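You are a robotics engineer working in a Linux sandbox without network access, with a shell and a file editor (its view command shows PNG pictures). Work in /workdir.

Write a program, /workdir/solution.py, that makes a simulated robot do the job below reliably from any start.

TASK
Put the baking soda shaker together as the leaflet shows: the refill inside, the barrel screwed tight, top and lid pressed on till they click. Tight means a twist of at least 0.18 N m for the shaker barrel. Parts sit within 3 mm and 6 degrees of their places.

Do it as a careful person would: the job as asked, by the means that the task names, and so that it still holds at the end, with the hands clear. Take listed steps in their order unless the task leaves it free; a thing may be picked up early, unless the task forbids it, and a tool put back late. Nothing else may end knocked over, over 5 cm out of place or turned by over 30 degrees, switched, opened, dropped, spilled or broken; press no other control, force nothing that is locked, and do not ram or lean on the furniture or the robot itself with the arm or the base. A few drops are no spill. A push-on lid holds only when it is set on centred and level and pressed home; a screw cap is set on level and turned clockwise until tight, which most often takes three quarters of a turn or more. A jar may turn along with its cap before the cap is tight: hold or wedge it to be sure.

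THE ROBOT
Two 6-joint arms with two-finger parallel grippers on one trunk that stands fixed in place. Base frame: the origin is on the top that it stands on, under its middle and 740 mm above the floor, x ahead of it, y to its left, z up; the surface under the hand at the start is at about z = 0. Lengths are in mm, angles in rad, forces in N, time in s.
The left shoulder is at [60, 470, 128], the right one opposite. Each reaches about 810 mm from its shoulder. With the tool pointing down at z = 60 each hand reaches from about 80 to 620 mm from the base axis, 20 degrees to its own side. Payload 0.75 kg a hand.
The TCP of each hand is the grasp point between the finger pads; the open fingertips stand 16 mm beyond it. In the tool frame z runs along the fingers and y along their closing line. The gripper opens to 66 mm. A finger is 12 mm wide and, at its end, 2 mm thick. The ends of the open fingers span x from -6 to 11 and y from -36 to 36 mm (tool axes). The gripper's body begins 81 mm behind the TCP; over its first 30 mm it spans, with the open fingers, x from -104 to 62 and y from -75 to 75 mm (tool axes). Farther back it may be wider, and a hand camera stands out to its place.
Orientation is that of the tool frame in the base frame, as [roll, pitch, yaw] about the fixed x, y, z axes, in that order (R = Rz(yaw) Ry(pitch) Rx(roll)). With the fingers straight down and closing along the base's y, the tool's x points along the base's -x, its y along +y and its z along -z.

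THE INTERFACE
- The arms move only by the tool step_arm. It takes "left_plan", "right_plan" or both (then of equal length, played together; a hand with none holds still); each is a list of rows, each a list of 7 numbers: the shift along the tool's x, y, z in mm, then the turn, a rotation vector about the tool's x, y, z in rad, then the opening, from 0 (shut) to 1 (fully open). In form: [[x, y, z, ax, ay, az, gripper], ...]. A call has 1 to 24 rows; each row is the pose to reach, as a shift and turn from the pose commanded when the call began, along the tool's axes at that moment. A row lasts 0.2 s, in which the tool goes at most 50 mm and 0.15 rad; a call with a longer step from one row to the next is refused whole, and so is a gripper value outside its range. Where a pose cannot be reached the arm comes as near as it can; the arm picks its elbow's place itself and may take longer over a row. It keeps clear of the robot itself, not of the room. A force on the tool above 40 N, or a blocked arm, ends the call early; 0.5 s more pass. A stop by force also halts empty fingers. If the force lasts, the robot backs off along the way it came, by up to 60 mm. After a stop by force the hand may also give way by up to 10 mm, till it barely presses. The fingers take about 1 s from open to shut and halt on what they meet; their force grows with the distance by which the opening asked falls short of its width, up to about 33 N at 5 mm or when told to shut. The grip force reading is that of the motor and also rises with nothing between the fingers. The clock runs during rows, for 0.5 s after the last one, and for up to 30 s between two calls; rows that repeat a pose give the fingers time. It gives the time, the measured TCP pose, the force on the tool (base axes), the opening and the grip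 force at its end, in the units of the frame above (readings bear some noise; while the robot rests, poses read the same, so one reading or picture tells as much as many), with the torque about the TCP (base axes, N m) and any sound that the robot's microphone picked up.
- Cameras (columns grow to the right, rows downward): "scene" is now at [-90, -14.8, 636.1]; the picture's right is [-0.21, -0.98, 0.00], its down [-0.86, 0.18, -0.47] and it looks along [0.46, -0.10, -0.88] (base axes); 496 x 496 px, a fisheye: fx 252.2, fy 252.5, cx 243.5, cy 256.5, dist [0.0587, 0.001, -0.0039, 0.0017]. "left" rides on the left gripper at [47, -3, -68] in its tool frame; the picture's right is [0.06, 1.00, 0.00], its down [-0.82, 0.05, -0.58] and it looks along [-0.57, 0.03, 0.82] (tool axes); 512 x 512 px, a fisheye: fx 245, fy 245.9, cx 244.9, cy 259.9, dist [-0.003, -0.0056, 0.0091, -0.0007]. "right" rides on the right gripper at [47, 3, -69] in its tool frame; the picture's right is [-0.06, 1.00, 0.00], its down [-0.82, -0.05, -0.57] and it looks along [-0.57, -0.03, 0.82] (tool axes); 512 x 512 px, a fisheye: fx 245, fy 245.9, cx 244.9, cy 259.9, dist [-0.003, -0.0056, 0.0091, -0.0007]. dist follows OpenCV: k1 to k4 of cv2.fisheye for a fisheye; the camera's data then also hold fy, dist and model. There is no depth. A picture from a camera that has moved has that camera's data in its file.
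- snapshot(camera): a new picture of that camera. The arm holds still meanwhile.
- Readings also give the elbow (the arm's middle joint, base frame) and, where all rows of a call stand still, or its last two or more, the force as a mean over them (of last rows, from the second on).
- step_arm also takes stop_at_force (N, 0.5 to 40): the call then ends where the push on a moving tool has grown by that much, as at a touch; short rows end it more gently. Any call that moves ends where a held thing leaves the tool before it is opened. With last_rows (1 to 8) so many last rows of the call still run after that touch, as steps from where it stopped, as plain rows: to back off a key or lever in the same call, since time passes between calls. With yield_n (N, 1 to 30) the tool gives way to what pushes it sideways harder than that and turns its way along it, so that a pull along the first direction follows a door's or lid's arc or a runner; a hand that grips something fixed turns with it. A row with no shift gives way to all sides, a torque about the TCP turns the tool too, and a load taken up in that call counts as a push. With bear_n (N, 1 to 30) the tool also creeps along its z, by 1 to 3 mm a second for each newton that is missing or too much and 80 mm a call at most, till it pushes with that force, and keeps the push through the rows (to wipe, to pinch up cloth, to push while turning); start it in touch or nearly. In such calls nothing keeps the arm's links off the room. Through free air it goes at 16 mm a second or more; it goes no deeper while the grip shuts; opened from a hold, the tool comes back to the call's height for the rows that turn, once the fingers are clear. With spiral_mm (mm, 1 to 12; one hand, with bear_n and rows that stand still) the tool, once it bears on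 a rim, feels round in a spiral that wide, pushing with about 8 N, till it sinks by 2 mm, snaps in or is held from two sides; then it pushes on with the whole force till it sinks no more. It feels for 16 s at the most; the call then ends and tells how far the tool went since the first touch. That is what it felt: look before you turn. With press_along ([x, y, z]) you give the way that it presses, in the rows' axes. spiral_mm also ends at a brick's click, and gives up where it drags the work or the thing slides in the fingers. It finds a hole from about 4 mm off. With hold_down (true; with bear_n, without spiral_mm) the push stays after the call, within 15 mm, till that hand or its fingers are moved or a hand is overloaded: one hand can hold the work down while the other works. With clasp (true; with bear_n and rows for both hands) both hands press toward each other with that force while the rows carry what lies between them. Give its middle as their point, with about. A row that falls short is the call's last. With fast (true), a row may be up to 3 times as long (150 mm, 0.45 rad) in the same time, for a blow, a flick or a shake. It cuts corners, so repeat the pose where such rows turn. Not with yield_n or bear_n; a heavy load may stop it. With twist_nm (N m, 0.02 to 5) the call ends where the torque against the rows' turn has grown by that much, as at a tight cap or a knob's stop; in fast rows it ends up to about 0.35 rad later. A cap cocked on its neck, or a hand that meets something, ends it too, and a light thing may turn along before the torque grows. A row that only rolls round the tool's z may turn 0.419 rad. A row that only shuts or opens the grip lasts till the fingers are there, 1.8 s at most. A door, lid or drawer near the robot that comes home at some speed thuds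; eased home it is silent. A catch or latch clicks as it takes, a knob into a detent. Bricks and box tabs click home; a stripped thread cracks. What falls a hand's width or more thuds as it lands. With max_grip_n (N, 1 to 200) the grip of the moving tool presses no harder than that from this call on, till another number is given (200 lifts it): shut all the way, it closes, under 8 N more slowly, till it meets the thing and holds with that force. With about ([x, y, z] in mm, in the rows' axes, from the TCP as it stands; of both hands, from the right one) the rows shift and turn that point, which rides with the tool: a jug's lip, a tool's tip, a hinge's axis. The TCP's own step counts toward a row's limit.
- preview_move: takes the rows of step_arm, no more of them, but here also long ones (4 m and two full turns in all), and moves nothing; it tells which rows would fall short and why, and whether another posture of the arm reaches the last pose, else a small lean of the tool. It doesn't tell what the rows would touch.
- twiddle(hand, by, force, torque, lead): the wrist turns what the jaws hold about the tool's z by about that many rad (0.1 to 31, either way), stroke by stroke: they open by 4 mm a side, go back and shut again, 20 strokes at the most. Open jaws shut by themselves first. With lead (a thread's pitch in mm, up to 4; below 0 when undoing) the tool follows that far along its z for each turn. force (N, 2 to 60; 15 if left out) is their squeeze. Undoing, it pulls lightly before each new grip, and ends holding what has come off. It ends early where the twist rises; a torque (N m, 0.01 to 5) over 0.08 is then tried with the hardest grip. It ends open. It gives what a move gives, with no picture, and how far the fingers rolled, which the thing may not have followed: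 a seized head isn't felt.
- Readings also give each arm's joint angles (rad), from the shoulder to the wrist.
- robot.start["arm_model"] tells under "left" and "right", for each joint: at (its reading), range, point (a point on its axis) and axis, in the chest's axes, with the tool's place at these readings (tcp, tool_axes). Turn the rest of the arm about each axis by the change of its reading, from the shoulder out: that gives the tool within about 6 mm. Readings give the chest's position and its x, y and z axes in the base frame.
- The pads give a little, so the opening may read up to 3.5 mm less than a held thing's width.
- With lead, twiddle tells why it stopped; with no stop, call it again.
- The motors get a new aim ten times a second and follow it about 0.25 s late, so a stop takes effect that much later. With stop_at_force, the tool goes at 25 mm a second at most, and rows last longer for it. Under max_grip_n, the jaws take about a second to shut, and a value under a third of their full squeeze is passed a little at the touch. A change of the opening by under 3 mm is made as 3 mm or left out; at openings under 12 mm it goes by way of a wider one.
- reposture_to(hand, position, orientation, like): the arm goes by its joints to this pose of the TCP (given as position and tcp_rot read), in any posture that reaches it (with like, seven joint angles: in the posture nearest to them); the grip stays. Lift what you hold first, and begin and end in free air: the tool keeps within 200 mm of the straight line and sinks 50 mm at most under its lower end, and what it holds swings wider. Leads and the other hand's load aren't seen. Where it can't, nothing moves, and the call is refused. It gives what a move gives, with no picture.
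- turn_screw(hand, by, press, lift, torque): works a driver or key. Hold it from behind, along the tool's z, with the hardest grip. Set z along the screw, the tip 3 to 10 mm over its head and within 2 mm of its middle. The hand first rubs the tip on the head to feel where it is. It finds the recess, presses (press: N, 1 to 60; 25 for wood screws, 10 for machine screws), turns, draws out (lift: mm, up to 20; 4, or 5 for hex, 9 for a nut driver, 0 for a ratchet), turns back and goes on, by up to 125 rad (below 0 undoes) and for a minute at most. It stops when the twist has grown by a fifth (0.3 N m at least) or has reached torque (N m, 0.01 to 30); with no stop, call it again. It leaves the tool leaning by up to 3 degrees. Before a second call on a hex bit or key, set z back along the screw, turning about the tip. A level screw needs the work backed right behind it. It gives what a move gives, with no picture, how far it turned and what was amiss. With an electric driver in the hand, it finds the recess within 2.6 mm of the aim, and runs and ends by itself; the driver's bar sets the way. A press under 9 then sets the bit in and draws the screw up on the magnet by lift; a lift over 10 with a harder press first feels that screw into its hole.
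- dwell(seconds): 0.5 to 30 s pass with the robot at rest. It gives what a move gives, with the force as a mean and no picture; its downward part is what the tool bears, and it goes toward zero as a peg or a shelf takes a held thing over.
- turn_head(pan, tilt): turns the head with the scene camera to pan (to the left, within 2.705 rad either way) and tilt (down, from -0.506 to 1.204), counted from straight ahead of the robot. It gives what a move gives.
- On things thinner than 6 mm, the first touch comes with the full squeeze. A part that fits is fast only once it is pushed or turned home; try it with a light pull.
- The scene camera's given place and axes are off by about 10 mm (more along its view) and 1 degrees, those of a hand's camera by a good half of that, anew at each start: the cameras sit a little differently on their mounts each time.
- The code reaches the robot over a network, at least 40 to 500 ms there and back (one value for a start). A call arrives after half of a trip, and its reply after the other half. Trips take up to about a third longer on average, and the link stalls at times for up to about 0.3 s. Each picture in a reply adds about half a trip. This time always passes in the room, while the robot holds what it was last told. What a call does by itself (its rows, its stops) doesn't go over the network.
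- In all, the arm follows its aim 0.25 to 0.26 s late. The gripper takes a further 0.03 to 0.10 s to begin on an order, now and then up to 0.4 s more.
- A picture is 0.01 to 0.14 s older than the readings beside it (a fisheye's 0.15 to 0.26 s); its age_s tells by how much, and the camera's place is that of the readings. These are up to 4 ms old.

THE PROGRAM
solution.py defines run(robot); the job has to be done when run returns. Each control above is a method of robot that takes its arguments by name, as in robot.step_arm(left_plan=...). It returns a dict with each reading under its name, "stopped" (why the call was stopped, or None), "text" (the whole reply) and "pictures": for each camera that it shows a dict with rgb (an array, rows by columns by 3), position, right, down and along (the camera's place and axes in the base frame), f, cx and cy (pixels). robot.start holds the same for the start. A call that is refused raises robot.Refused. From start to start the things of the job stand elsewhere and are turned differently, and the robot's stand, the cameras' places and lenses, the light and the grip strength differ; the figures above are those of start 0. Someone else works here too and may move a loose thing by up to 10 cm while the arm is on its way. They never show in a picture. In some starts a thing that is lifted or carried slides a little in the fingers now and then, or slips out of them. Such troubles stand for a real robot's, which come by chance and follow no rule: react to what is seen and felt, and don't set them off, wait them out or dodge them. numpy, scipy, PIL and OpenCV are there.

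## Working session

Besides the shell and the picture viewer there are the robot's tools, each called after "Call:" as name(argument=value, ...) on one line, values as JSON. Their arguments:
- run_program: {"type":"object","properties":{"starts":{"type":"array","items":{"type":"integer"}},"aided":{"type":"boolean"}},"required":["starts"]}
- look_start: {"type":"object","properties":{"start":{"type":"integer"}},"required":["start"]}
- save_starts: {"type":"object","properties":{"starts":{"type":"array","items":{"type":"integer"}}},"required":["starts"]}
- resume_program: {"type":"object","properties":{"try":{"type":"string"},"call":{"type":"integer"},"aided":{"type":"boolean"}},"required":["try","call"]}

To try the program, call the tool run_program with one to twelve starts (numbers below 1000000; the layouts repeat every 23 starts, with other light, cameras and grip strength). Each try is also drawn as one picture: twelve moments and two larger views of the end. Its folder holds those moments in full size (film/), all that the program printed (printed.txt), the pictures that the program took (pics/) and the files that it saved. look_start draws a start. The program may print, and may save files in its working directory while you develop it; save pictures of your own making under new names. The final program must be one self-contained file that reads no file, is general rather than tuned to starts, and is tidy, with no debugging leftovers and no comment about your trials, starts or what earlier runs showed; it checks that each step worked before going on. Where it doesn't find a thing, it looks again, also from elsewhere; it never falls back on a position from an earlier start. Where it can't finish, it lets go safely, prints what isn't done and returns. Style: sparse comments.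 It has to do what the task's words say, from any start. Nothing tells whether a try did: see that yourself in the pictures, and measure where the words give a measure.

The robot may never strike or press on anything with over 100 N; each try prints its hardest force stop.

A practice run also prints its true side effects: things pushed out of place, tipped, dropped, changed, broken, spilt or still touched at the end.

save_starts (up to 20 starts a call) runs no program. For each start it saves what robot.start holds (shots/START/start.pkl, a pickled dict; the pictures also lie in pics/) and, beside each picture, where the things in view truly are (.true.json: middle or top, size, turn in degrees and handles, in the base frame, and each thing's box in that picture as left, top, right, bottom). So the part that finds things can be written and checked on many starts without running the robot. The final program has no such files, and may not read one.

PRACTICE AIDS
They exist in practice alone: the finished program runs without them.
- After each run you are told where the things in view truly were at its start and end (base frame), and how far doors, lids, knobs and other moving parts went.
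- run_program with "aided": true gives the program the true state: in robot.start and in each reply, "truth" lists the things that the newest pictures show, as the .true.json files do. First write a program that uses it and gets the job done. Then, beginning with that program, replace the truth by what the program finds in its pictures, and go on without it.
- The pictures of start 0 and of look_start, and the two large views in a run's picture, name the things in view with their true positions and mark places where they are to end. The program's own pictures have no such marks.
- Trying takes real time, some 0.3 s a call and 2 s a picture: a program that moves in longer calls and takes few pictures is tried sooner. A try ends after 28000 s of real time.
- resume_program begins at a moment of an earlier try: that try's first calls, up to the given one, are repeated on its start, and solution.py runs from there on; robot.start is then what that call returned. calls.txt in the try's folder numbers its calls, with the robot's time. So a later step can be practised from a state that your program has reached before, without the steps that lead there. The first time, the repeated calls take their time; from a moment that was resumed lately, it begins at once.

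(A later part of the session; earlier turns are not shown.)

```bash
cd /workdir && wc -l src/*.py && ls runs | tail -15 && cat runs/052_start113/say.txt | tail -120
```

```text
  253 src/a_geom.py
  285 src/b_view.py
  249 src/c_arm.py
  164 src/d_scene.py
  818 src/e_job.py
 1769 total
051_start95
051_start96
051_start97
052_start104
052_start105
052_start106
052_start107
052_start108
052_start109
052_start110
052_start111
052_start112
052_start113
052_start114
052_start115
[280 392s v73] INSPECT seal 0.61 level 40.01 ang 3.9 dir -90.0 off 0.31 R(0,0,40.0 t0) T(208,-4,38 t0 y175)
[280 392s v73] CHECK barrel
[280 392s v73] grip plan barrel left room 89.07 lean 0.0 q [ 0.8 -0.1  2.2  0.   1.   0. ] 
[280 392s v73] travel left [258.8 264.8 118. ] room 35.17 z 118.98 6
[283 395s v74]   find barrel  0.69 moved [-1.6 -2.9  0.8] ang 0.16 tool [ -1.1  -4.4 108.5] T(257,263,38 t0 y25)
[285 397s v75]   find barrel  0.68 moved [-0.2  0.2 -0.1] ang 0.15 tool [-0.5  0.6 82.6] T(257,263,38 t0 y25)
[287 399s v76]   find barrel  0.66 moved [ 0.2 -0.3 -0. ] ang 0.18 tool [ 0.   0.  79.4] T(257,263,38 t0 y25)
[289 401s v77]   find barrel  0.67 moved [ 0.1  0.  -0.3] ang 0.14 tool [ 0.5  0.2 55.4] T(257,263,38 t0 y25)
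[289 401s v77]   miss [0.3 0.3 1.4]
[291 404s v77] gripped barrel 51.5 32.2
[293 406s v78]   held barrel 0.61 foot [-0.2 -0.5 54.2] axis [0.1 0.3] w 51.5
[293 406s v78] CHAOS drop barrel 56.66 [305.1 259.6 102. ]
[293 406s v78] travel left [305.1 259.6 102. ] room 29.54 z 97.99 11
[296 411s v78] FAILED barrel Dropped('chaos')
[299 414s v78] travel left [300. 470. 230.] room 44.83 z 115.02 13
[304 420s v79] survey cup[205.  -3.  38.]t0 T(208,-4,38 t0 y175) barrel[103.  -1.  29.]t0 T(96,8,28 t94 y-128) band[ 261. -302.   23.]t0 T(260,-303,23 t0 y150) sieve[311. 151.  16.]t0 T(309,151,17 t0 y-129) top[ 177. -213.   24.]t0 T(178,-212,25 t0 y-10) lid[ 323. -199.   15.]t0 T(319,-199,15 t0 y97)
[304 420s v79] grip plan barrel left room 13.2 lean 17.19 q [1.4 0.6 1.2 0.2 1.5 0.7] 
[304 420s v79] travel left [119.4 -14.  114.2] room 34.18 z 231.22 13
[307 426s v80]   find barrel  0.27 moved [ 1.8  2.8 -9.6] ang 3.39 tool [-16.5   7.  125.5] T(96,8,28 t94 y-128)
[307 426s v80] FAILED barrel Failed('the barrel is not where it was')
[309 430s v80] travel left [300. 470. 230.] room 38.29 z 129.92 13
[314 436s v81] survey cup[207.  -3.  38.]t0 T(208,-4,38 t0 y175) band[ 261. -304.   23.]t0 T(260,-303,23 t0 y150) sieve[310. 152.  16.]t0 T(309,151,17 t0 y-129) top[ 176. -212.   24.]t0 T(178,-212,25 t0 y-10) lid[ 320. -200.   15.]t0 T(319,-199,15 t0 y97)
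[316 441s v82] survey cup[207.  -3.  38.]t0 T(208,-4,38 t0 y175) band[ 261. -304.   23.]t0 T(260,-303,23 t0 y150) sieve[310. 152.  16.]t0 T(309,151,17 t0 y-129) top[ 176. -212.   24.]t0 T(178,-212,25 t0 y-10) lid[ 320. -200.   15.]t0 T(319,-199,15 t0 y97)
[318 445s v83] survey cup[207.  -3.  38.]t0 T(208,-4,38 t0 y175) band[ 261. -304.   23.]t0 T(260,-303,23 t0 y150) sieve[310. 152.  16.]t0 T(309,151,17 t0 y-129) top[ 176. -212.   24.]t0 T(178,-212,25 t0 y-10) lid[ 320. -200.   15.]t0 T(319,-199,15 t0 y97)
[318 445s v83] travel left [290. 170. 270.] room 92.14 z 230.91 10
[321 450s v84] survey cup[207.  -3.  38.]t0 T(208,-4,38 t0 y175) sieve[310. 152.  16.]t0 T(309,151,17 t0 y-129) band[ 261. -304.   23.]t0 T(260,-303,23 t0 y150) top[ 176. -212.   24.]t0 T(178,-212,25 t0 y-10) lid[ 320. -200.   15.]t0 T(319,-199,15 t0 y97)
[321 450s v84] travel left [300. 470. 230.] room 92.91 z 271.12 10
[324 457s v84] travel right [ 290. -170.  270.] room 92.58 z 230.52 10
[327 461s v85] survey cup[207.  -3.  38.]t0 T(208,-4,38 t0 y175) band[ 261. -304.   23.]t0 T(260,-303,23 t0 y150) sieve[310. 152.  16.]t0 T(309,151,17 t0 y-129) top[ 176. -212.   24.]t0 T(178,-212,25 t0 y-10) lid[ 320. -200.   15.]t0 T(319,-199,15 t0 y97)
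[327 461s v85] FAILED barrel Failed('the barrel or the cup is nowhere to be seen')
[328 464s v85] travel right [ 300. -470.  230.] room 93.2 z 271.95 10
[333 470s v86] survey cup[204.  -4.  38.]t0 T(208,-4,38 t0 y175) band[ 261. -303.   23.]t0 T(260,-303,23 t0 y150) sieve[310. 152.  16.]t0 T(309,151,17 t0 y-129) top[ 177. -212.   24.]t0 T(178,-212,25 t0 y-10) lid[ 320. -200.   15.]t0 T(319,-199,15 t0 y97)
[335 474s v87] survey cup[204.  -4.  38.]t0 T(208,-4,38 t0 y175) band[ 261. -303.   23.]t0 T(260,-303,23 t0 y150) sieve[310. 152.  16.]t0 T(309,151,17 t0 y-129) top[ 177. -212.   24.]t0 T(178,-212,25 t0 y-10) lid[ 320. -200.   15.]t0 T(319,-199,15 t0 y97)
[337 478s v88] survey cup[204.  -4.  38.]t0 T(208,-4,38 t0 y175) band[ 261. -303.   23.]t0 T(260,-303,23 t0 y150) sieve[310. 152.  16.]t0 T(309,151,17 t0 y-129) top[ 177. -212.   24.]t0 T(178,-212,25 t0 y-10) lid[ 320. -200.   15.]t0 T(319,-199,15 t0 y97)
[338 481s v88] travel left [290. 170. 270.] room 92.67 z 229.6 10
[341 484s v89] survey cup[204.  -4.  38.]t0 T(208,-4,38 t0 y175) sieve[310. 152.  16.]t0 T(309,151,17 t0 y-129) band[ 261. -303.   23.]t0 T(260,-303,23 t0 y150) top[ 177. -212.   24.]t0 T(178,-212,25 t0 y-10) lid[ 320. -200.   15.]t0 T(319,-199,15 t0 y97)
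[341 484s v89] travel left [300. 470. 230.] room 93.09 z 269.04 10
[344 491s v89] travel right [ 290. -170.  270.] room 92.67 z 231.53 10
[347 494s v90] survey barrel[200.  15.  38.]t0 T(96,8,28 t94 y-128) band[ 261. -303.   23.]t0 T(260,-303,23 t0 y150) sieve[310. 152.  16.]t0 T(309,151,17 t0 y-129) top[ 177. -212.   24.]t0 T(178,-212,25 t0 y-10) lid[ 320. -200.   15.]t0 T(319,-199,15 t0 y97) cup[204.  -4.  38.]t0 T(208,-4,38 t0 y175)
[347 494s v90] grip plan barrel left room 4.01 lean 0.0 q [1.3 0.5 1.4 0.  1.2 0. ] 
[347 494s v90] travel right [ 300. -470.  230.] room 93.06 z 270.36 10
[350 501s v90] travel left [200.1  15.2 118. ] room 23.2 z 229.83 13
[353 506s v91]   find barrel  0.54 moved [  5.3 -11.5   3.3] ang 5.31 tool [-18.4   2.2 105.3] T(96,8,28 t94 y-128)
[355 508s v92]   find barrel  0.49 moved [-0.1 -0.8 -2.3] ang 1.2 tool [-1.6  1.9 86.3] T(96,8,28 t94 y-128)
[357 509s v93]   find barrel  0.5 moved [ 0.2 -0.3 -1.2] ang 1.01 tool [ 0.6  0.1 81.3] T(96,8,28 t94 y-128)
[359 511s v94]   find barrel  0.46 moved [0.5 0.1 0.4] ang 2.18 tool [-2.3 -2.2 52.3] T(96,8,28 t94 y-128)
[359 511s v94]   miss [-1.2 -0.7 -1.7]
[361 514s v94] gripped barrel 56.6 32.6
[363 516s v95]   held barrel 0.33 foot [-2.2  1.  52.3] axis [ 0.6 -0.5] w 56.6
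[363 516s v95]   held barrel 0.35 foot [-5.2 -0.8 47.5] axis [5.1 1.3] w 56.6
[363 516s v95] CHECK holding barrel
[363 516s v95] travel left [246.8  20.4 152.8] room 24.28 z 170.0 18
[367 529s v96]   held barrel 0.34 foot [-7.3 -0.9 46.3] axis [7.2 1.5] w 56.6
[367 529s v96]   held barrel 0.36 foot [ 2.9 -1.2 51.7] axis [-5.1  1.7] w 56.6
[367 529s v96]   stack 0.12 moved [3.9 3.  0.2] cup [199.5  -3.1   9.2] [ 0.  -0.1] side [0.  0.8 0.7]
[367 529s v96]   stack 0.14 moved [3.9 3.4 0.4] cup [199.3  -2.8   9. ] [ 0.  -0.1] side [0.  1.1 0.7]
[367 529s v96] FAILED barrel Failed('the shaker is not where it was')
[368 537s v96] travel left [300. 470. 230.] room 28.03 z 169.92 17
[373 544s v97] survey cup[478. 635.  29.]t0 T(308,472,207 t4 y-111) band[ 260. -304.   23.]t0 T(260,-303,23 t0 y150) sieve[311. 151.  16.]t0 T(309,151,17 t0 y-129) top[ 179. -211.   24.]t0 T(178,-212,25 t0 y-10) lid[ 320. -201.   15.]t0 T(319,-199,15 t0 y97)
[373 544s v97] travel left [303.4 370.6  85.8] room 25.0 z 232.2 7
[376 548s v98]   held barrel 0.36 foot [ 0.1  0.  54.5] axis [-5.1  0.3] w 55.5
[376 548s v98]   held barrel 0.34 foot [-0.1 -0.4 51.8] axis [-2.4  1.6] w 55.5
[378 558s v98]   down [305.7 371.2  12.3] [-6.8  4.5 18.6]
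[379 559s v98]   down [305.7 371.3  11.2] [-7.4  3.9 16.1]
[380 560s v98]   down [305.6 371.3  10.8] [-6.7  5.1 18.1]
[382 563s v98] grip plan barrel left room 106.0 lean 0.0 q [ 0.4 -0.1  2.3  0.   1.   0. ] 
[382 563s v98] travel left [305.6 371.3 118. ] room 25.75 z 108.46 3
[385 565s v99]   find barrel  0.37 moved [ 0.5 -3.   5.7] ang 8.87 tool [ -9.1  -2.7 103.5] T(96,8,28 t94 y-128)
[385 565s v99] FAILED barrel Failed('the barrel is not where it was')
[386 568s v99] travel left [300. 470. 230.] room 35.82 z 118.58 5
[391 572s v100] survey cup[311. 366.  38.]t0 T(313,367,38 t0 y-142) band[ 261. -302.   23.]t0 T(260,-303,23 t0 y150) sieve[312. 152.  16.]t0 T(309,151,17 t0 y-129) top[ 177. -213.   24.]t0 T(178,-212,25 t0 y-10) lid[ 322. -199.   15.]t0 T(319,-199,15 t0 y97)
[393 577s v101] survey cup[311. 366.  38.]t0 T(313,367,38 t0 y-142) band[ 261. -302.   23.]t0 T(260,-303,23 t0 y150) sieve[312. 152.  16.]t0 T(309,151,17 t0 y-129) top[ 177. -213.   24.]t0 T(178,-212,25 t0 y-10) lid[ 322. -199.   15.]t0 T(319,-199,15 t0 y97)
[395 581s v102] survey barrel[337. 392.  38.]t0 T(96,8,28 t94 y-128) band[ 261. -302.   23.]t0 T(260,-303,23 t0 y150) sieve[312. 152.  16.]t0 T(309,151,17 t0 y-129) top[ 177. -213.   24.]t0 T(178,-212,25 t0 y-10) lid[ 322. -199.   15.]t0 T(319,-199,15 t0 y97) cup[311. 366.  38.]t0 T(313,367,38 t0 y-142)
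[395 581s v102] grip plan barrel left room 10.32 lean 0.0 q [ 0.3 -0.1  2.2  0.   1.   1. ] 
[395 581s v102] travel left [337.2 392.3 118. ] room 21.1 z 230.86 11
[398 587s v103]   find barrel  0.66 moved [-18.7 -23.9   6.1] ang 1.96 tool [ 29.1  -5.9 103. ] T(96,8,28 t94 y-128)
[400 589s v104]   find barrel  0.38 moved [-0.7 -0.6  0.4] ang 3.05 tool [ 2.4 -2.3 84.7] T(96,8,28 t94 y-128)
[400 589s v104]   find barrel  0.52 moved [-9.1 -7.4 -1.2] ang 3.76 tool [16.   3.7 85.9] T(96,8,28 t94 y-128)
[403 592s v105]   find barrel  0.48 moved [-0.6 -0.7 -0.8] ang 2.45 tool [-2.8 -0.6 80.4] T(96,8,28 t94 y-128)
[405 594s v106]   find barrel  0.38 moved [-0.  -0.7  0.6] ang 1.18 tool [ 1.2 -0.5 53.4] T(96,8,28 t94 y-128)
[405 594s v106]   find barrel  0.39 moved [0.7 0.4 0.2] ang 3.23 tool [ 2.1 -0.1 53.7] T(96,8,28 t94 y-128)
[405 594s v106] FAILED barrel Failed('the barrel is not where it was')
[407 598s v106] travel left [300. 470. 230.] room 20.48 z 130.0 12
[412 605s v107] survey cup[311. 365.  38.]t0 T(313,367,38 t0 y-142) band[ 261. -303.   23.]t0 T(260,-303,23 t0 y150) sieve[312. 151.  16.]t0 T(309,151,17 t0 y-129) top[ 176. -213.   24.]t0 T(178,-212,25 t0 y-10) lid[ 321. -199.   15.]t0 T(319,-199,15 t0 y97)
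[414 609s v108] survey cup[311. 365.  38.]t0 T(313,367,38 t0 y-142) band[ 261. -303.   23.]t0 T(260,-303,23 t0 y150) sieve[312. 151.  16.]t0 T(309,151,17 t0 y-129) top[ 176. -213.   24.]t0 T(178,-212,25 t0 y-10) lid[ 321. -199.   15.]t0 T(319,-199,15 t0 y97)
[416 613s v109] survey barrel[336. 394.  38.]t0 T(96,8,28 t94 y-128) band[ 261. -303.   23.]t0 T(260,-303,23 t0 y150) sieve[312. 151.  16.]t0 T(309,151,17 t0 y-129) top[ 176. -213.   24.]t0 T(178,-212,25 t0 y-10) lid[ 321. -199.   15.]t0 T(319,-199,15 t0 y97) cup[311. 365.  38.]t0 T(313,367,38 t0 y-142)
[416 613s v109] grip plan barrel left room 12.78 lean 0.0 q [ 0.3 -0.1  2.2  0.   1.  -2. ] 
[416 613s v109] travel left [336.5 393.5 118. ] room 25.52 z 230.9 22
[419 622s v110]   find barrel  0.38 moved [-12.5 -18.8  -1.8] ang 7.91 tool [-30.4  -0.8 110.3] T(96,8,28 t94 y-128)
[419 622s v110] FAILED barrel Failed('the barrel is not where it was')
[419 622s v110] Traceback (most recent call last):
  File "solution.py", line 1763, in run
    job.step(todo[0])
    ~~~~~~~~^^^^^^^^^
  File "solution.py", line 1743, in step
    raise error
  File "solution.py", line 1738, in step
    self.add(name)
    ~~~~~~~~^^^^^^
  File "solution.py", line 1666, in add
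    body = self.insert(name) if fresh else None
           ~~~~~~~~~~~^^^^^^
  File "solution.py", line 1519, in insert
    self.pick(name)
    ~~~~~~~~~^^^^^^
  File "solution.py", line 1777, in _new_pick
    _pick(job, name)
    ~~~~~^^^^^^^^^^^
  File "solution.py", line 1261, in pick
    body, R = self.approach(name)
              ~~~~~~~~~~~~~^^^^^^
  File "solution.py", line 1223, in approach
    body = self.recognise(planned)
  File "solution.py", line 1212, in recognise
    body = self.find(guesses, 8, 4, view)
  File "solution.py", line 1179, in find
    raise Failed(f'the {fit.body.name} is not where it was')
<run_path>.Failed: the barrel is not where it was

[421 625s v110] travel left [300. 470. 230.] room 30.23 z 129.26 22
```

```bash
cd /workdir && cat src/e_job.py
```

```text
# Side play of the parts in the shaker, and for each the parts that it has to pass, with the height of its foot there.
PLAY = {'cup': 0.01, 'refill': 1.0, 'seal': 0.8, 'barrel': 0.2, 'band': 0.8, 'sieve': 0.8, 'top': 0.2, 'lid': 0.2}
GATES = {'refill': [('cup', 58, 2.0)], 'seal': [('refill', 82, 1.8), ('cup', 58, 0.8)],
         'barrel': [('refill', 87, 3.0), ('refill', 74, 1.8), ('cup', 58, 1.0)], 'band': [('barrel', 106, 1.5)],
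         'sieve': [('barrel', 106, 2.0)], 'top': [('sieve', 113.6, 1.0)], 'lid': [('top', 124.8, 1.0)]}
# Where a hand looks at the cup from: its roll, its shifts back and aside, and the gap under its fingertips.
VIEWPOINTS = ((-1.5, 15, 0, 35), (-1.5, 55, 0, 12), (0, 0, 0, 8), (0, 75, 0, 5), (0, 45, 40, 25), (0, 45, -40, 25),
              (0, 40, 0, 70), (1.5, 0, 0, 15), (1.5, 50, 0, 15))
PAST_REFILL = 43.4
THREAD_START = 54.0
COLLAR = 12.7
TWIST = 0.21
ROLL = 2.8
SNAPPING = ('top', 'lid')
MAST_LEAN = 0.12
PAD = 2.0
MEETING = np.array([380.0, 0.0, 220.0])
FINGERTIPS = Body('cup', np.array([PAD, 0.0, TIP]), -UP)


@cache
def hand_points(opening=OPEN):
    fingers = [[x, side * y, TIP - t] for t in np.linspace(0, 97, 12) for x in (-6 - 0.32 * t, 2, 11 + 0.15 * t)
               for y in (opening / 2 + 1, min(opening / 2 + 3 + 0.45 * t, 75)) for side in (1, -1)]
    body = [[x, y, z] for x in np.linspace(-104, 62, 12) for y in np.linspace(-75, 75, 11) for z in (-81, -115)]
    camera = [[x, y, -52] for x in np.linspace(28, 76, 5) for y in np.linspace(-25, 25, 5)]
    return np.array(fingers + body + camera)


def grip_point(body, R):
    return body.at(body.hold.height) - R @ [0 if body.name == 'barrel' else PAD, 0, TIP - body.hold.depth]


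def hover_point(body, R, gap):
    p = grip_point(body, R)
    return p - R[:, 2] * (TIP - ((body.hull() - p) @ R[:, 2]).min() + gap)


def lift(body):
    return (32 if body.axis[2] > 0.5 else 85) * UP


def grip_turns(body, bearing):
    """Ways to turn a hand for a grip, with their costs. A part is taken by its top if it can then be stood up."""
    if body.axis[2] > 0.5:
        tilt = swing(UP, body.axis)
        return [(tilt @ downward(bearing + roll) @ rot([0, lean, 0]), 2 * abs(roll) + 50 * abs(lean))
                for roll in np.arange(-2.6, 2.61, 0.2) for lean in (0, -0.3, 0.3, -0.5, 0.5)]
    if body.axis[2] < -0.5 or not (body.upturned or body.shape.height > 50):
        return []
    level = unit(np.cross(UP, body.axis))
    leans = {1.1: 20, 1.35: 21, 1.57: 23} if body.upturned else {0.8: 1.5, 0.95: 0, 1.1: 1.5, 1.57: 45}
    ways = [(-rot(-level * lean) @ body.axis, y, cost) for lean, cost in leans.items() for y in (level, -level)]
    turns = [(np.column_stack([np.cross(y, z), y, z]), cost) for z, y, cost in ways]
    # The other hand has more room if the camera is not on the side of the free end.
    return [(R, cost + 15 * (body.upturned and R[:, 0] @ body.axis < 0)) for R, cost in turns]


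def by_label(view, refill):
    """A lying refill the right way round: the green bar of its label marks its lower end."""
    up = unit(across(view.eye - refill.middle, refill.axis))
    turns = np.linspace(-1.25, 1.25, 25)[:, None]
    arc = refill.shape.radius * (np.cos(turns) * up + np.sin(turns) * np.cross(refill.axis, up))
    heights = np.arange(4.0, 17)[:, None, None]
    ends = refill.at(heights) + arc, refill.at(refill.shape.height - heights) + arc
    foot, top = (np.percentile(np.log(view.sample(view.pixel(end)) + 8) @ [-1, 1, 0], 95) for end in ends)
    SAY('  label', foot, top)  #dbg
    return replace(refill, upturned=bool(top > foot))


class Job:
    def __init__(self, robot):
        self.robot = robot
        self.arms = [Arm(robot, side) for side in ('left', 'right')]
        self.board, self.parts = None, {}
        self.doubted, self.missed, self.fallen = [], [], set()
        self.held = None
        self.cup, self.site, self.count = None, None, 0
        self.tight = False

    @property
    def stack(self):
        return stack_on(self.cup, self.count)

    @property
    def load(self):
        return self.held or FINGERTIPS

    @property
    def carried(self):
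        return self.arm.from_tool(self.load)

    @property
    def snapped(self):
        return any('snap' in arm.heard for arm in self.arms)

    # Getting about

    def outline(self, opening=None):
        hand = hand_points(opening or round(self.arm.width))
        return hand if self.held is None else np.vstack([hand, self.held.hull()])

    def room(self, p, R, without=None):
        """Distance of the hand, and of what it holds, from everything but the top that the parts stand on."""
        local = self.outline(without and without.hold.opening)
        points = local @ R.T + p
        bodies = [body for body in [*self.parts.values(), *self.stack] if not without or body.name != without.name]
        gaps = [body.distance(points).min() for body in bodies if norm((body.middle - p)[:2]) < 260]
        x, y, z = points.T
        mast = np.hypot(x + MAST_LEAN * z, y) - np.interp(z, [40, 60], [56, 45])
        feet = np.hypot(x - SHOULDERS[0, 0], abs(y) - SHOULDERS[0, 1]) - np.interp(z, [25, 45], [110, 70])
        return min(z[local[:, 2] < -50].min() - BOARD_TOP, mast.min(), feet.min(), *gaps)

    def routes(self, p, R, goal):
        """Joint paths from over the hand's place to over the pose: higher and higher, straight or roundabout."""
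        arm = self.arm
        for height in range(50, 260, 20):
            first, last = np.r_[arm.p[:2], max(arm.p[2], height)], np.r_[p[:2], max(p[2], height)]
            start = arm.inverse(first, arm.R, arm.q)
            middle, hub = (first + last) / 2, np.array([260.0, 230.0 * arm.sign, max(first[2], last[2])])
            if not arm.allows(start, 0.0):
                continue
            for stops in [], [(middle + 90 * unit(middle * [1, 1, 0]), 0.5)], [(hub, 0.0), (hub, 1.0)]:
                path = [start]
                for point, share in [*stops, (last, 1.0)]:
                    leg = arm.line(point, R, 45, path[-1], start + (goal - start) * share)
                    if leg is None:
                        break
                    path += list(leg[1:])
                else:
                    yield first, np.array(path)
            end = arm.inverse(last, R, goal)
            if arm.allows(end, 0.0):
                yield first, np.linspace(start, end, 60)

    def travel(self, p, R):
        """Rises as far as needed, crosses over and comes down to the pose."""
        arm, local = self.arm, self.outline()
        goal = arm.posture(p, R, 0.05)
        if goal is None:
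            raise Failed(f'the {arm.side} hand cannot reach {np.round(p)}')
        best = np.inf, None, None
        for first, path in self.routes(p, R, goal):
            poses = [arm.forward(q)[:2] for q in path]
            heights = [(local @ turn[2]).min() + place[2] - BOARD_TOP for place, turn in poses]
            rooms = np.minimum([self.room(*pose) for pose in poses], heights)
            crowding = (np.maximum(22 - rooms, 0) ** 2).sum()
            if rooms.min() > min(0, rooms[0] - 2) and crowding + 2 * len(path) + first[2] / 2 < best[0]:
                best = crowding + 2 * len(path) + first[2] / 2, first, path
                least = rooms.min()  #dbg
                if crowding < 5:
                    break
        _, first, path = best
        if path is None:
            raise Failed(f'no free way to {np.round(p)}')
        SAY('travel', arm.side, p, 'room', least, 'z', first[2], len(path))  #dbg
        if first[2] > arm.p[2] + 3:
            arm.move(first, step=25)
        if not arm.follow(np.vstack([arm.q, path[1:]]), rest=1):
            raise Failed(f'the {arm.side} hand was stopped on its way')
        arm.move(p, R)

    def park(self):
        arm = self.arm
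        if norm(arm.p - arm.home) > 30:
            self.travel(arm.home, downward(0.0))
        arm.jump(arm.posture(arm.home, downward(0.0)))

    def use(self, arm):
        if arm is not self.arm:
            self.park()
            self.arm = arm

    # Finding the parts

    def wake(self):
        """Brings both hands out of the scene camera's way, and finds their cameras' places."""
        for arm in self.arms:
            if arm.mount: continue  #dbg
            for shift in (0, 60, -60):
                arm.jump(arm.posture(arm.home + [shift, 0, 0], downward(0.0)))
                if arm.calibrate():
                    break
            else:
                raise Failed(f'the {arm.side} camera does not show the fingers')

    def overviews(self):
        self.park()
        for pan in np.roll([0.0, 0.6, -0.6], len(self.doubted)):
            self.robot.turn_head(pan=float(pan), tilt=1.2)
            view = View(self.robot.snapshot(camera='scene')['pictures']['scene'])
            fits = view.align(*plate_edges(), 3.0) > 0.6
            TRACE('scene', view=view, truth=dict(self.robot.truth))  #dbg
            if fits:
                self.board = find_board(view) or self.board
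                if self.board:
                    yield view
        for arm in self.arms if self.board and self.held is None else []:
            self.use(arm)
            self.travel(np.array([290.0, 170.0 * arm.sign, 270.0]), downward(0.0))
            yield arm.look()

    def survey(self, wanted):
        """Looks over the table, from more places if needed, till the cup and the wanted part are found."""
        names = [name for name in ['cup', *ORDER[max(self.count, 1):]] if self.held is None or name != self.held.name]
        found = {}
        for view in self.overviews():
            found = Survey(view, self.board, self.fallen).find(names, max(self.count, 1), self.doubted) | found
            SAY('survey', *[f'{n}{np.round(b.middle)}t{angle(b.axis, UP):.0f} {TRUE(n)}' for n, b in found.items()])  #dbg
            missing = [name for name in names if name in ('cup', wanted) and name not in found]
            if not missing:
                self.parts = found
                self.cup = found.pop('cup') if self.count else None
                return
        raise Failed(f'the {wanted} or the cup is nowhere to be seen')

    def find(self, guesses, shift, tilt, view=None):
        """The part that the hand sees near one of the guesses; if it is not close by, the search is widened."""
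        view, screens = view or self.arm.look(), [body for body in self.stack if body.name != guesses[0].name]
        for spreads in [(shift, tilt)] + [(8, 4)] * (shift < 8):
            fit = search(view, guesses, *spreads, screens=screens)
            SAY('  find', fit.body.name, 'UP' * fit.body.upturned, fit.match, 'moved', fit.body.top - guesses[0].top, 'ang', angle(fit.body.axis, guesses[0].axis), 'tool', self.arm.to_tool(fit.body).foot, TRUE(fit.body.name))  #dbg
            if fit.match > 0.4:
                return fit.body
        raise Failed(f'the {fit.body.name} is not where it was')

    # Picking up and putting down

    def best_grip(self, part):
        """The part as seen from the end to take it by, the hand to take it with, and how to turn that hand."""
        edge = self.board.outward(part.middle) * (-48 < self.board.inside(part.middle) < 8)
        options = []
        for arm, body in product(self.arms, (part, part.from_other_end())):
            for R, cost in grip_turns(body, arm.bearing(body.foot)):
                p = grip_point(body, R)
                room = self.room(p, R, body)
                cost += 25 * abs(R[:, 1] @ edge) + 40 * abs(R[2, 1]) + 0.03 * norm(p - arm.shoulder)
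                cost += 12 * sum(side == arm.side and norm(p - p0) < 25 and norm(rotvec(R0.T @ R)) < 0.7
                                 for side, p0, R0 in self.missed)
                options.append((min(room, 22) + 2 * min(room, 8) - cost, room, body, arm, R))
        for _, room, body, arm, R in sorted(options, key=lambda option: -option[0]):
            ends = grip_point(body, R), hover_point(body, R, 45), grip_point(body, R) + lift(body)
            if min(room + 3, self.room(ends[1], R, body)) > 0 and all(arm.posture(p, R) is not None for p in ends):
                SAY('grip plan', body.name, arm.side, 'room', room, 'lean', angle(-R[:, 2], body.axis), 'q', arm.posture(grip_point(body, R), R), 'UP' * body.upturned)  #dbg
                return body, arm, R
        raise Failed(f'no way to grip the {part.name}')

    def recognise(self, planned):
        """The part as the hand over it sees it: level or leaning, and after a fall either way up."""
        name, view, guesses = planned.name, self.arm.look(), [planned]
        if planned.axis[2] > 0.5 or name in self.fallen:
            others = [place(name, planned.foot) for place in (self.board.stand, self.board.lean)]
            guesses += [replace(other.moved((planned.middle - other.middle) * [1, 1, 0]), upturned=planned.upturned)
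                        for other in others if self.board.bears(other) and angle(other.axis, planned.axis) > 5]
        if name in self.fallen and name not in EITHER_END:
            guesses += [guess.inverted() for guess in guesses]
        self.doubted.append(planned)
        body = self.find(guesses, 8, 4, view)
        self.doubted.pop()
        return by_label(view, body) if name == 'refill' and body.axis[2] < 0.5 else body

    def approach(self, name):
        """Brings a hand over a part, and gives the part as that hand sees it, and how to turn the hand for the grip."""
        for _ in range(4):
            planned, arm, R = self.best_grip(self.parts[name])
            self.use(arm)
            self.travel(hover_point(planned, R, 35), R)
            self.missed.append((arm.side, grip_point(planned, R), R))
            body = self.recognise(planned)
            if angle(body.axis, planned.axis) < 9 and body.upturned == planned.upturned:
                break
            self.parts[name] = body.moved((planned.middle - body.middle) * [1, 1, 0])
            self.missed.pop()
        return body, swing(planned.axis, body.axis) @ R

    def grasp(self, body, R):
        """Steers the fingers round a part, or into it, by the hand's camera, and grips it."""
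        arm, hold = self.arm, body.hold
        arm.grip = hold.opening / OPEN
        for gap in (10, 6):
            arm.settle(hover_point(body, R, gap), R, side=1.0 if gap < 10 else 9, height=4)
            axis, body = body.axis, self.find([body], 2, 2)
            R = swing(axis, body.axis) @ R
        slack = min(0.5 + hold.depth / 4, 2.5)
        for _ in range(4):
            arm.settle(grip_point(body, R), R, side=1.3, height=slack, tries=2, step=6, free=False)
            body = self.find([body], 1.2, 1)
            miss = (grip_point(body, arm.R) - arm.p) @ arm.R
            if (abs(miss) < [1.5, 1.2, slack]).all():
                break
        SAY('  miss', miss)  #dbg
        arm.set_grip(hold.closing, hold.force)
        # The fingers widen toward the hand, so their opening tells how deep they are in the seal.
< truncated lines 297-522 >
...gs the held part's foot, or the bare fingertips, in line with centre, to a level over the cup's foot."""
        foot = centre + self.cup.axis * (level - (centre - self.cup.foot) @ self.cup.axis)
        self.arm.move(*self.carry_pose(foot, unit(self.cup.axis + UP), self.arm.R), lever=self.load.foot[2], **options)

    def thread(self, centres, target, level, play):
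        """Centres the held part just over the target and lowers it, again and again till it has entered."""
        arm, goal, blocked = self.arm, level + 4, 0
        for _ in range(16):
            self.lower(centres[target], goal, step=12 if goal > level else 3, free=False)
            view = arm.look()
            self.see_held(view, 0.6, self.stack)
            centres = self.see_stack(view, 0.6, self.carried)
            gap, off = self.level(self.carried) - level, across(self.carried.foot - centres[target], self.cup.axis)
            SAY('  gate', target, 'goal', goal - level, 'gap', gap, 'off', off @ arm.R, 'F', arm.force, REL(self.held.name))  #dbg
            if gap < -2.2 and norm(off) < play + 3:
                return centres
            blocked += level + gap > goal + 3.5
            if blocked > 4:
                break
            if goal > level and gap > 1.5:
                arm.learn()
            if goal > level:
                goal = level + (-4.5 if norm(off) < play + 0.5 else 3)
            else:
                goal = level + (gap - 5 if norm(off) < 0.7 * play and goal > level - 5 else 3)
        self.fallen.add(self.held.name)
        raise Failed(f'the {self.held.name} does not go over the {target}')

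    def sink(self):
        """Lowers the held part till it, or the fingertips in it, come to rest."""
        name, centre = self.held.name, self.carried.foot
        floor = THREAD_START if name == 'barrel' else self.held.shape.seat
        if HOLDS[name].inside:
            floor = GATES[name][-1][1] + TIP - self.held.foot[2] + 1.5
        for _ in range(5):
            level = self.level(self.carried)
            if level < floor + 1:
                break
            self.lower(centre, max(level - 25, floor - 1), step=4, free=False)
            SAY('  sink', self.level(self.carried), 'floor', floor, 'F', self.arm.force, REL(name))  #dbg
            if self.level(self.carried) > level - 1:
                break

    def insert(self, name):
        """Takes a part and sets it on or into the shaker. The barrel also gets its first turn."""
        for _ in range(3):
            self.pick(name)
            if angle(self.held.axis, -UP) < 12 and (name != 'seal' or self.arm.width > PAST_REFILL + 1.3):
                break
            self.set_aside()
        else:
            raise Failed(f'the {name} does not sit well in the fingers')
        CHECK(self, 'holding ' + name)  #dbg
        arm, height = self.arm, self.summit(self.stack)
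        p, R = self.carry_pose(self.cup.at(height + 14), UP, downward(arm.bearing(self.cup.foot) + 1.8 * arm.sign))
        self.travel(p - 50 * R[:, 0], R)
        view = arm.look()
        self.see_held(view, 1.5)
        centres = self.see_stack(view, 3, self.carried)
        self.lower(centres[GATES[name][0][0]], height + 10)
        for gate in GATES[name]:
            centres = self.thread(centres, *gate)
        self.sink()
        body = self.carried
        if name == 'barrel':
            self.count = ORDER.index(name) + 1
            self.turn(14)
        self.release(PAST_REFILL if name == 'seal' else HOLDS[name].opening, [body, *self.stack], 10)
        self.count = ORDER.index(name) + 1
        return body

    def upright_posture(self):
        """Joint angles that keep the hand's load at its level, upright and over the middle of the cup."""
        q = self.arm.inverse(*self.carry_pose(self.cup.at(self.level(self.carried)), UP, self.arm.R), self.arm.q)
        if q is None:
            raise Failed('the shaker is out of reach')
        return q

    def turn(self, push):
        """One clockwise stroke, bearing down so that the cup stays put. True if the twist rose as at a tight thread."""
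        arm, q = self.arm, self.upright_posture()
        arm.follow([arm.q, q, q, q], push * np.array([0, 0.5, 1]))
        tight = stopped = False
        while not tight and arm.sign * arm.q[5] > 0.25 - ROLL:
            rolls = arm.sign * np.arange(arm.sign * arm.q[5], -ROLL, -0.14)[:10]
            stopped = not arm.follow([np.r_[q[:5], roll] for roll in rolls], push, twist_nm=TWIST)
            tight = 'torque grew' in arm.reply['text'] or arm.torque[2] > TWIST + 0.1
            SAY('  screw', arm.q[5], 'level', self.level(self.carried), 'tilt', np.degrees(arm.R[:2, 2]), 'F', arm.force, 'T', arm.torque.tolist(), PEEK(), REL('barrel'), TRUE('barrel'), TRUE('cup'))  #dbg
            if stopped and not tight:
                raise Failed('the hand was stopped while turning the barrel')
        arm.follow([arm.q] * 4, [0, 0, 0] if stopped else push * np.array([0.6, 0.3, 0]))
        return tight

    def screw(self, barrel):
        """Turns the barrel stroke by stroke, with the fingertips on its collar, till the twist rises at its seat."""
        arm = self.arm
        for stroke in range(7):
            R = downward(arm.bearing(barrel.foot) + ROLL)
            self.travel(hover_point(barrel, R, 8), R)
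            barrel = self.find([barrel], 2, 1)
            arm.settle(grip_point(barrel, R), R, side=2, height=4, step=10)
            barrel = self.find([barrel], 1.5, 1)
            arm.settle(barrel.at(COLLAR + TIP + 3), R, step=10)
            arm.set_grip(0)
            if not barrel.hold.holds(arm.width):
                raise Failed('the barrel is not between the fingers')
            self.held = Body('barrel', arm.to_tool(barrel).foot * UP, -UP)
            self.cup = Body('cup', self.carried.foot * [1, 1, 0] + self.cup.foot * UP, UP)
            self.tight = self.turn(26 if stroke < 4 else 33)
            barrel = self.carried
            self.release(OPEN, [barrel], 10)
            if self.tight:
                return
        raise Failed('the barrel does not get tight')

    def press(self, body):
        """Pushes a part home with the fingertips on its top. A ring that is askew gets one of them on its high side."""
        arm, name, shape = self.arm, body.name, body.shape
        ring, askew = HOLDS[name].inside, angle(body.axis, self.cup.axis) > 5
        mouth, clear = GATES[name][-1][1], self.summit([body, *self.stack])
        opening, floor = 14, shape.seat + shape.height
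        if ring:
            opening = shape.tubes[0][0] + shape.radius - (3.4 if askew else 2.4)
        if ring and askew:
            if self.summit([body]) > mouth + 3:
                opening, floor = opening - 2.5, mouth
            bearing = arm.bearing(self.cup.foot)
            roll = (np.arctan2(body.axis[1], body.axis[0]) - bearing) % np.pi - np.pi / 2
            self.travel(*self.carry_pose(self.cup.at(clear + 10), UP, downward(bearing + roll)))
        elif norm(across(self.carried.foot - self.cup.foot, UP)) > 10:
            self.travel(*self.carry_pose(self.cup.at(clear + 10), UP, arm.R))
        arm.set_grip(opening)
        for _ in range(8):
            self.lower(self.cup.foot, max(self.summit([body]), mouth) + 4, step=10)
            if ring:
                self.see_stack(arm.look(), 0.8, body)
            off = across(self.carried.foot - self.cup.foot, self.cup.axis)
            SAY('  tips', self.level(self.carried), 'opening', arm.width, off @ arm.R, REL(name))  #dbg
            if norm(off) < (0.9 if ring else 2):
                break
        self.lower(self.cup.foot, self.summit([body]) - 2, step=3, free=False)
        last = 0
        for push in (12, 18, 24, 29, 34, 38, 42) if name in SNAPPING else (10, 14, 18, 22, 26, 29, 32, 35):
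            if not arm.follow([self.upright_posture()] * 5, np.linspace(last, push, 4), rest=1):
                push = 0
                break
            last = push
            SAY('  press', push, 'level', self.level(self.carried) - shape.height, 'tilt', np.degrees(arm.R[:2, 2]), 'F', arm.force, arm.heard, PEEK(), REL(name), TRUE('cup'))  #dbg
            if self.snapped if name in SNAPPING else self.level(self.carried) < floor + 1.5:
                break
        arm.follow([arm.q] * 5, np.linspace(push, 0, 5)[1:])
        if ring:
            arm.set_grip(OPEN)
        self.lower(self.carried.foot, clear + 10, step=10, free=False)

    def side_view(self, roll):
        arm = self.arm
        R = downward(arm.bearing(self.cup.foot) + roll * arm.sign)
        arm.grip = 1.0
        self.travel(self.cup.at(self.summit(self.stack) + 8 + TIP) + 75 * R[:, 0], R)
        view = arm.look()
        self.see_stack(view, 3)
        return view

    def see_seal(self):
        """Finds the seal by its colour. It takes two sides to tell its tilt from its height."""
        tints = []
        for roll in (1.6, 0):
            view = self.side_view(roll)
            *below, seated = self.stack
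            tints.append(Tint(view, seated.moved(8 * UP), below))
            tints[-1].eye = view.eye - seated.top
        leans = [np.eye(3)] + [rot(0.2 * rot(UP * turn)[:, 0]) for turn in np.arange(8) * np.pi / 4]
        body = fit_tints(tints, [Body('seal', rise * UP, lean @ UP) for rise in range(-8, 11, 2) for lean in leans])
        return Fit([body.moved(seated.top)], min(tint.share(body) for tint in tints) - 0.25, 0)

    def inspect(self, name):
        """Looks at the shaker from the side, and gives the pose of the part that was put on last."""
        if name == 'seal':
            fit = self.see_seal()
        else:
            view = self.side_view(0)
            *below, seated = self.stack
            rises = np.arange(0, GATES[name][-1][1] - seated.shape.seat + 1, 6)
            fit = search(view, [seated.moved(rise * seated.axis) for rise in rises], 2, 2, screens=below)
        SAY('INSPECT', name, fit.match, 'level', self.level(fit.body), 'ang', angle(fit.body.axis, self.cup.axis), 'dir', np.degrees(np.arctan2(fit.body.axis[1], fit.body.axis[0])), 'off', norm(across(fit.body.foot - self.cup.foot, self.cup.axis)), REL(name), TRUE('cup'))  #dbg
        if fit.match < 0.38 or norm(across(fit.body.middle - self.cup.foot, self.cup.axis)) > 4:
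            self.count -= 1
            raise Failed(f'the {name} is not on the shaker')
        return fit.body

    def add(self, name):
        fresh = name not in ORDER[:self.count]
        body = self.insert(name) if fresh else None
        for _ in range(5):
            if name == 'barrel' and body:
                self.screw(body)
            elif body and (name in SNAPPING or name == 'seal' or not fresh):
                self.press(body)
            fresh, body = False, self.inspect(name)
            proud = self.summit([body]) - body.shape.seat - body.shape.height
            if name == 'barrel':
                done = proud < 0.9 and self.tight
            elif name in SNAPPING:
                done = proud < 4.5 and self.snapped
            else:
                done = proud < (4.5 if name == 'seal' else 3)
            if done:
                return
        raise Failed(f'the {name} does not go home')

    def back_off(self, error):
        """Gets the hand clear after a mishap. A part lost over the shaker counts as put on, till it is inspected."""
        arm = self.arm
        if self.held and (isinstance(error, Dropped) or self.held.name in ORDER[:self.count]):
            lost, self.held = self.carried, None
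            self.fallen.add(lost.name)
            if self.count and lost.name == ORDER[self.count] and norm((lost.foot - self.cup.foot)[:2]) < 15:
                self.count += 1
            arm.set_grip(PAST_REFILL if lost.name == 'seal' else lost.hold.opening)
        near = [body for body in [*self.parts.values(), *self.stack] if norm((body.middle - arm.p)[:2]) < 120]
        lowest = (self.outline() @ arm.R[2]).min() + arm.p[2]
        rise = max([BOARD_TOP + 30] + [body.hull()[:, 2].max() for body in near]) + 15 - lowest
        for way in (unit(UP - arm.R[:, 2]), UP) if rise > 0 else ():
            with suppress(Failed):
                arm.move(arm.p + rise * way, step=10, free=False)
                break
        if self.held is None:
            arm.set_grip(OPEN)

    def wipe_off_seal(self):
        """If the seal clings to one of the open fingers, presses it on the board and draws the finger off it."""
        arm, hold = self.arm, HOLDS['seal']
        reach = TIP - hold.depth + hold.height
        rings = [Body('seal', np.array([PAD, side * (OPEN - hold.width) / 2, reach]), -UP) for side in (1, -1)]
        if search(arm.look(), [arm.from_tool(ring) for ring in rings], 2, 5).match > 0.33:
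            SAY('  CLINGS')  #dbg
            spot = self.free_spot(self.cup.foot) + reach * UP
            R = downward(arm.bearing(spot))
            self.travel(spot + 30 * UP, R)
            arm.set_grip(40)
            arm.move(spot - 5 * UP, R, step=4, free=False)
            arm.set_grip(20)
            arm.move(spot + 30 * UP, R, step=10)
            arm.set_grip(OPEN)

    def step(self, name):
        """Does one step of the leaflet, taking stock and trying again after each mishap."""
        error = None
        for arm in self.arms:
            arm.heard = ''
        for _ in range(7):
            try:
                if error:
                    self.back_off(error)
                    if name == 'seal' and self.cup and not self.held:
                        self.wipe_off_seal()
                if error or name not in self.parts:
                    self.survey(name)
                if self.held:
                    self.set_aside()
                if self.count == 1 and norm(self.cup.foot - self.site) > 25:
                    self.parts['cup'], self.cup, self.count = self.cup, None, 0
                self.set_cup()
                if name != 'cup':
                    self.add(name)
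                return
            except (Failed, ValueError, self.robot.Refused) as mishap:
                SAY('FAILED', name, repr(mishap))  #dbg
                error = mishap
        raise error

    def give_up(self, error):
        """Sets down what is held and takes the hand away, as far as each of these can be done."""
        with suppress(Exception):
            self.back_off(error)
        with suppress(Exception):
            if self.held:
                self.set_aside()
        with suppress(Exception):
            self.park()


def run(robot):
    job, todo = Job(robot), list(ORDER)
    job, todo = RESUME(robot, job, todo)  #dbg
    try:
        job.wake()
        while todo:
            CHECK(job, todo[0])  #dbg
            job.step(todo[0])
            todo.pop(0)
        job.park()
    except Exception as error:
        SAY(_tb.format_exc())  #dbg
        job.give_up(error)
        print(f'Stopped: {error}. Not done: {", ".join(todo) or "parking the hand"}.')
```

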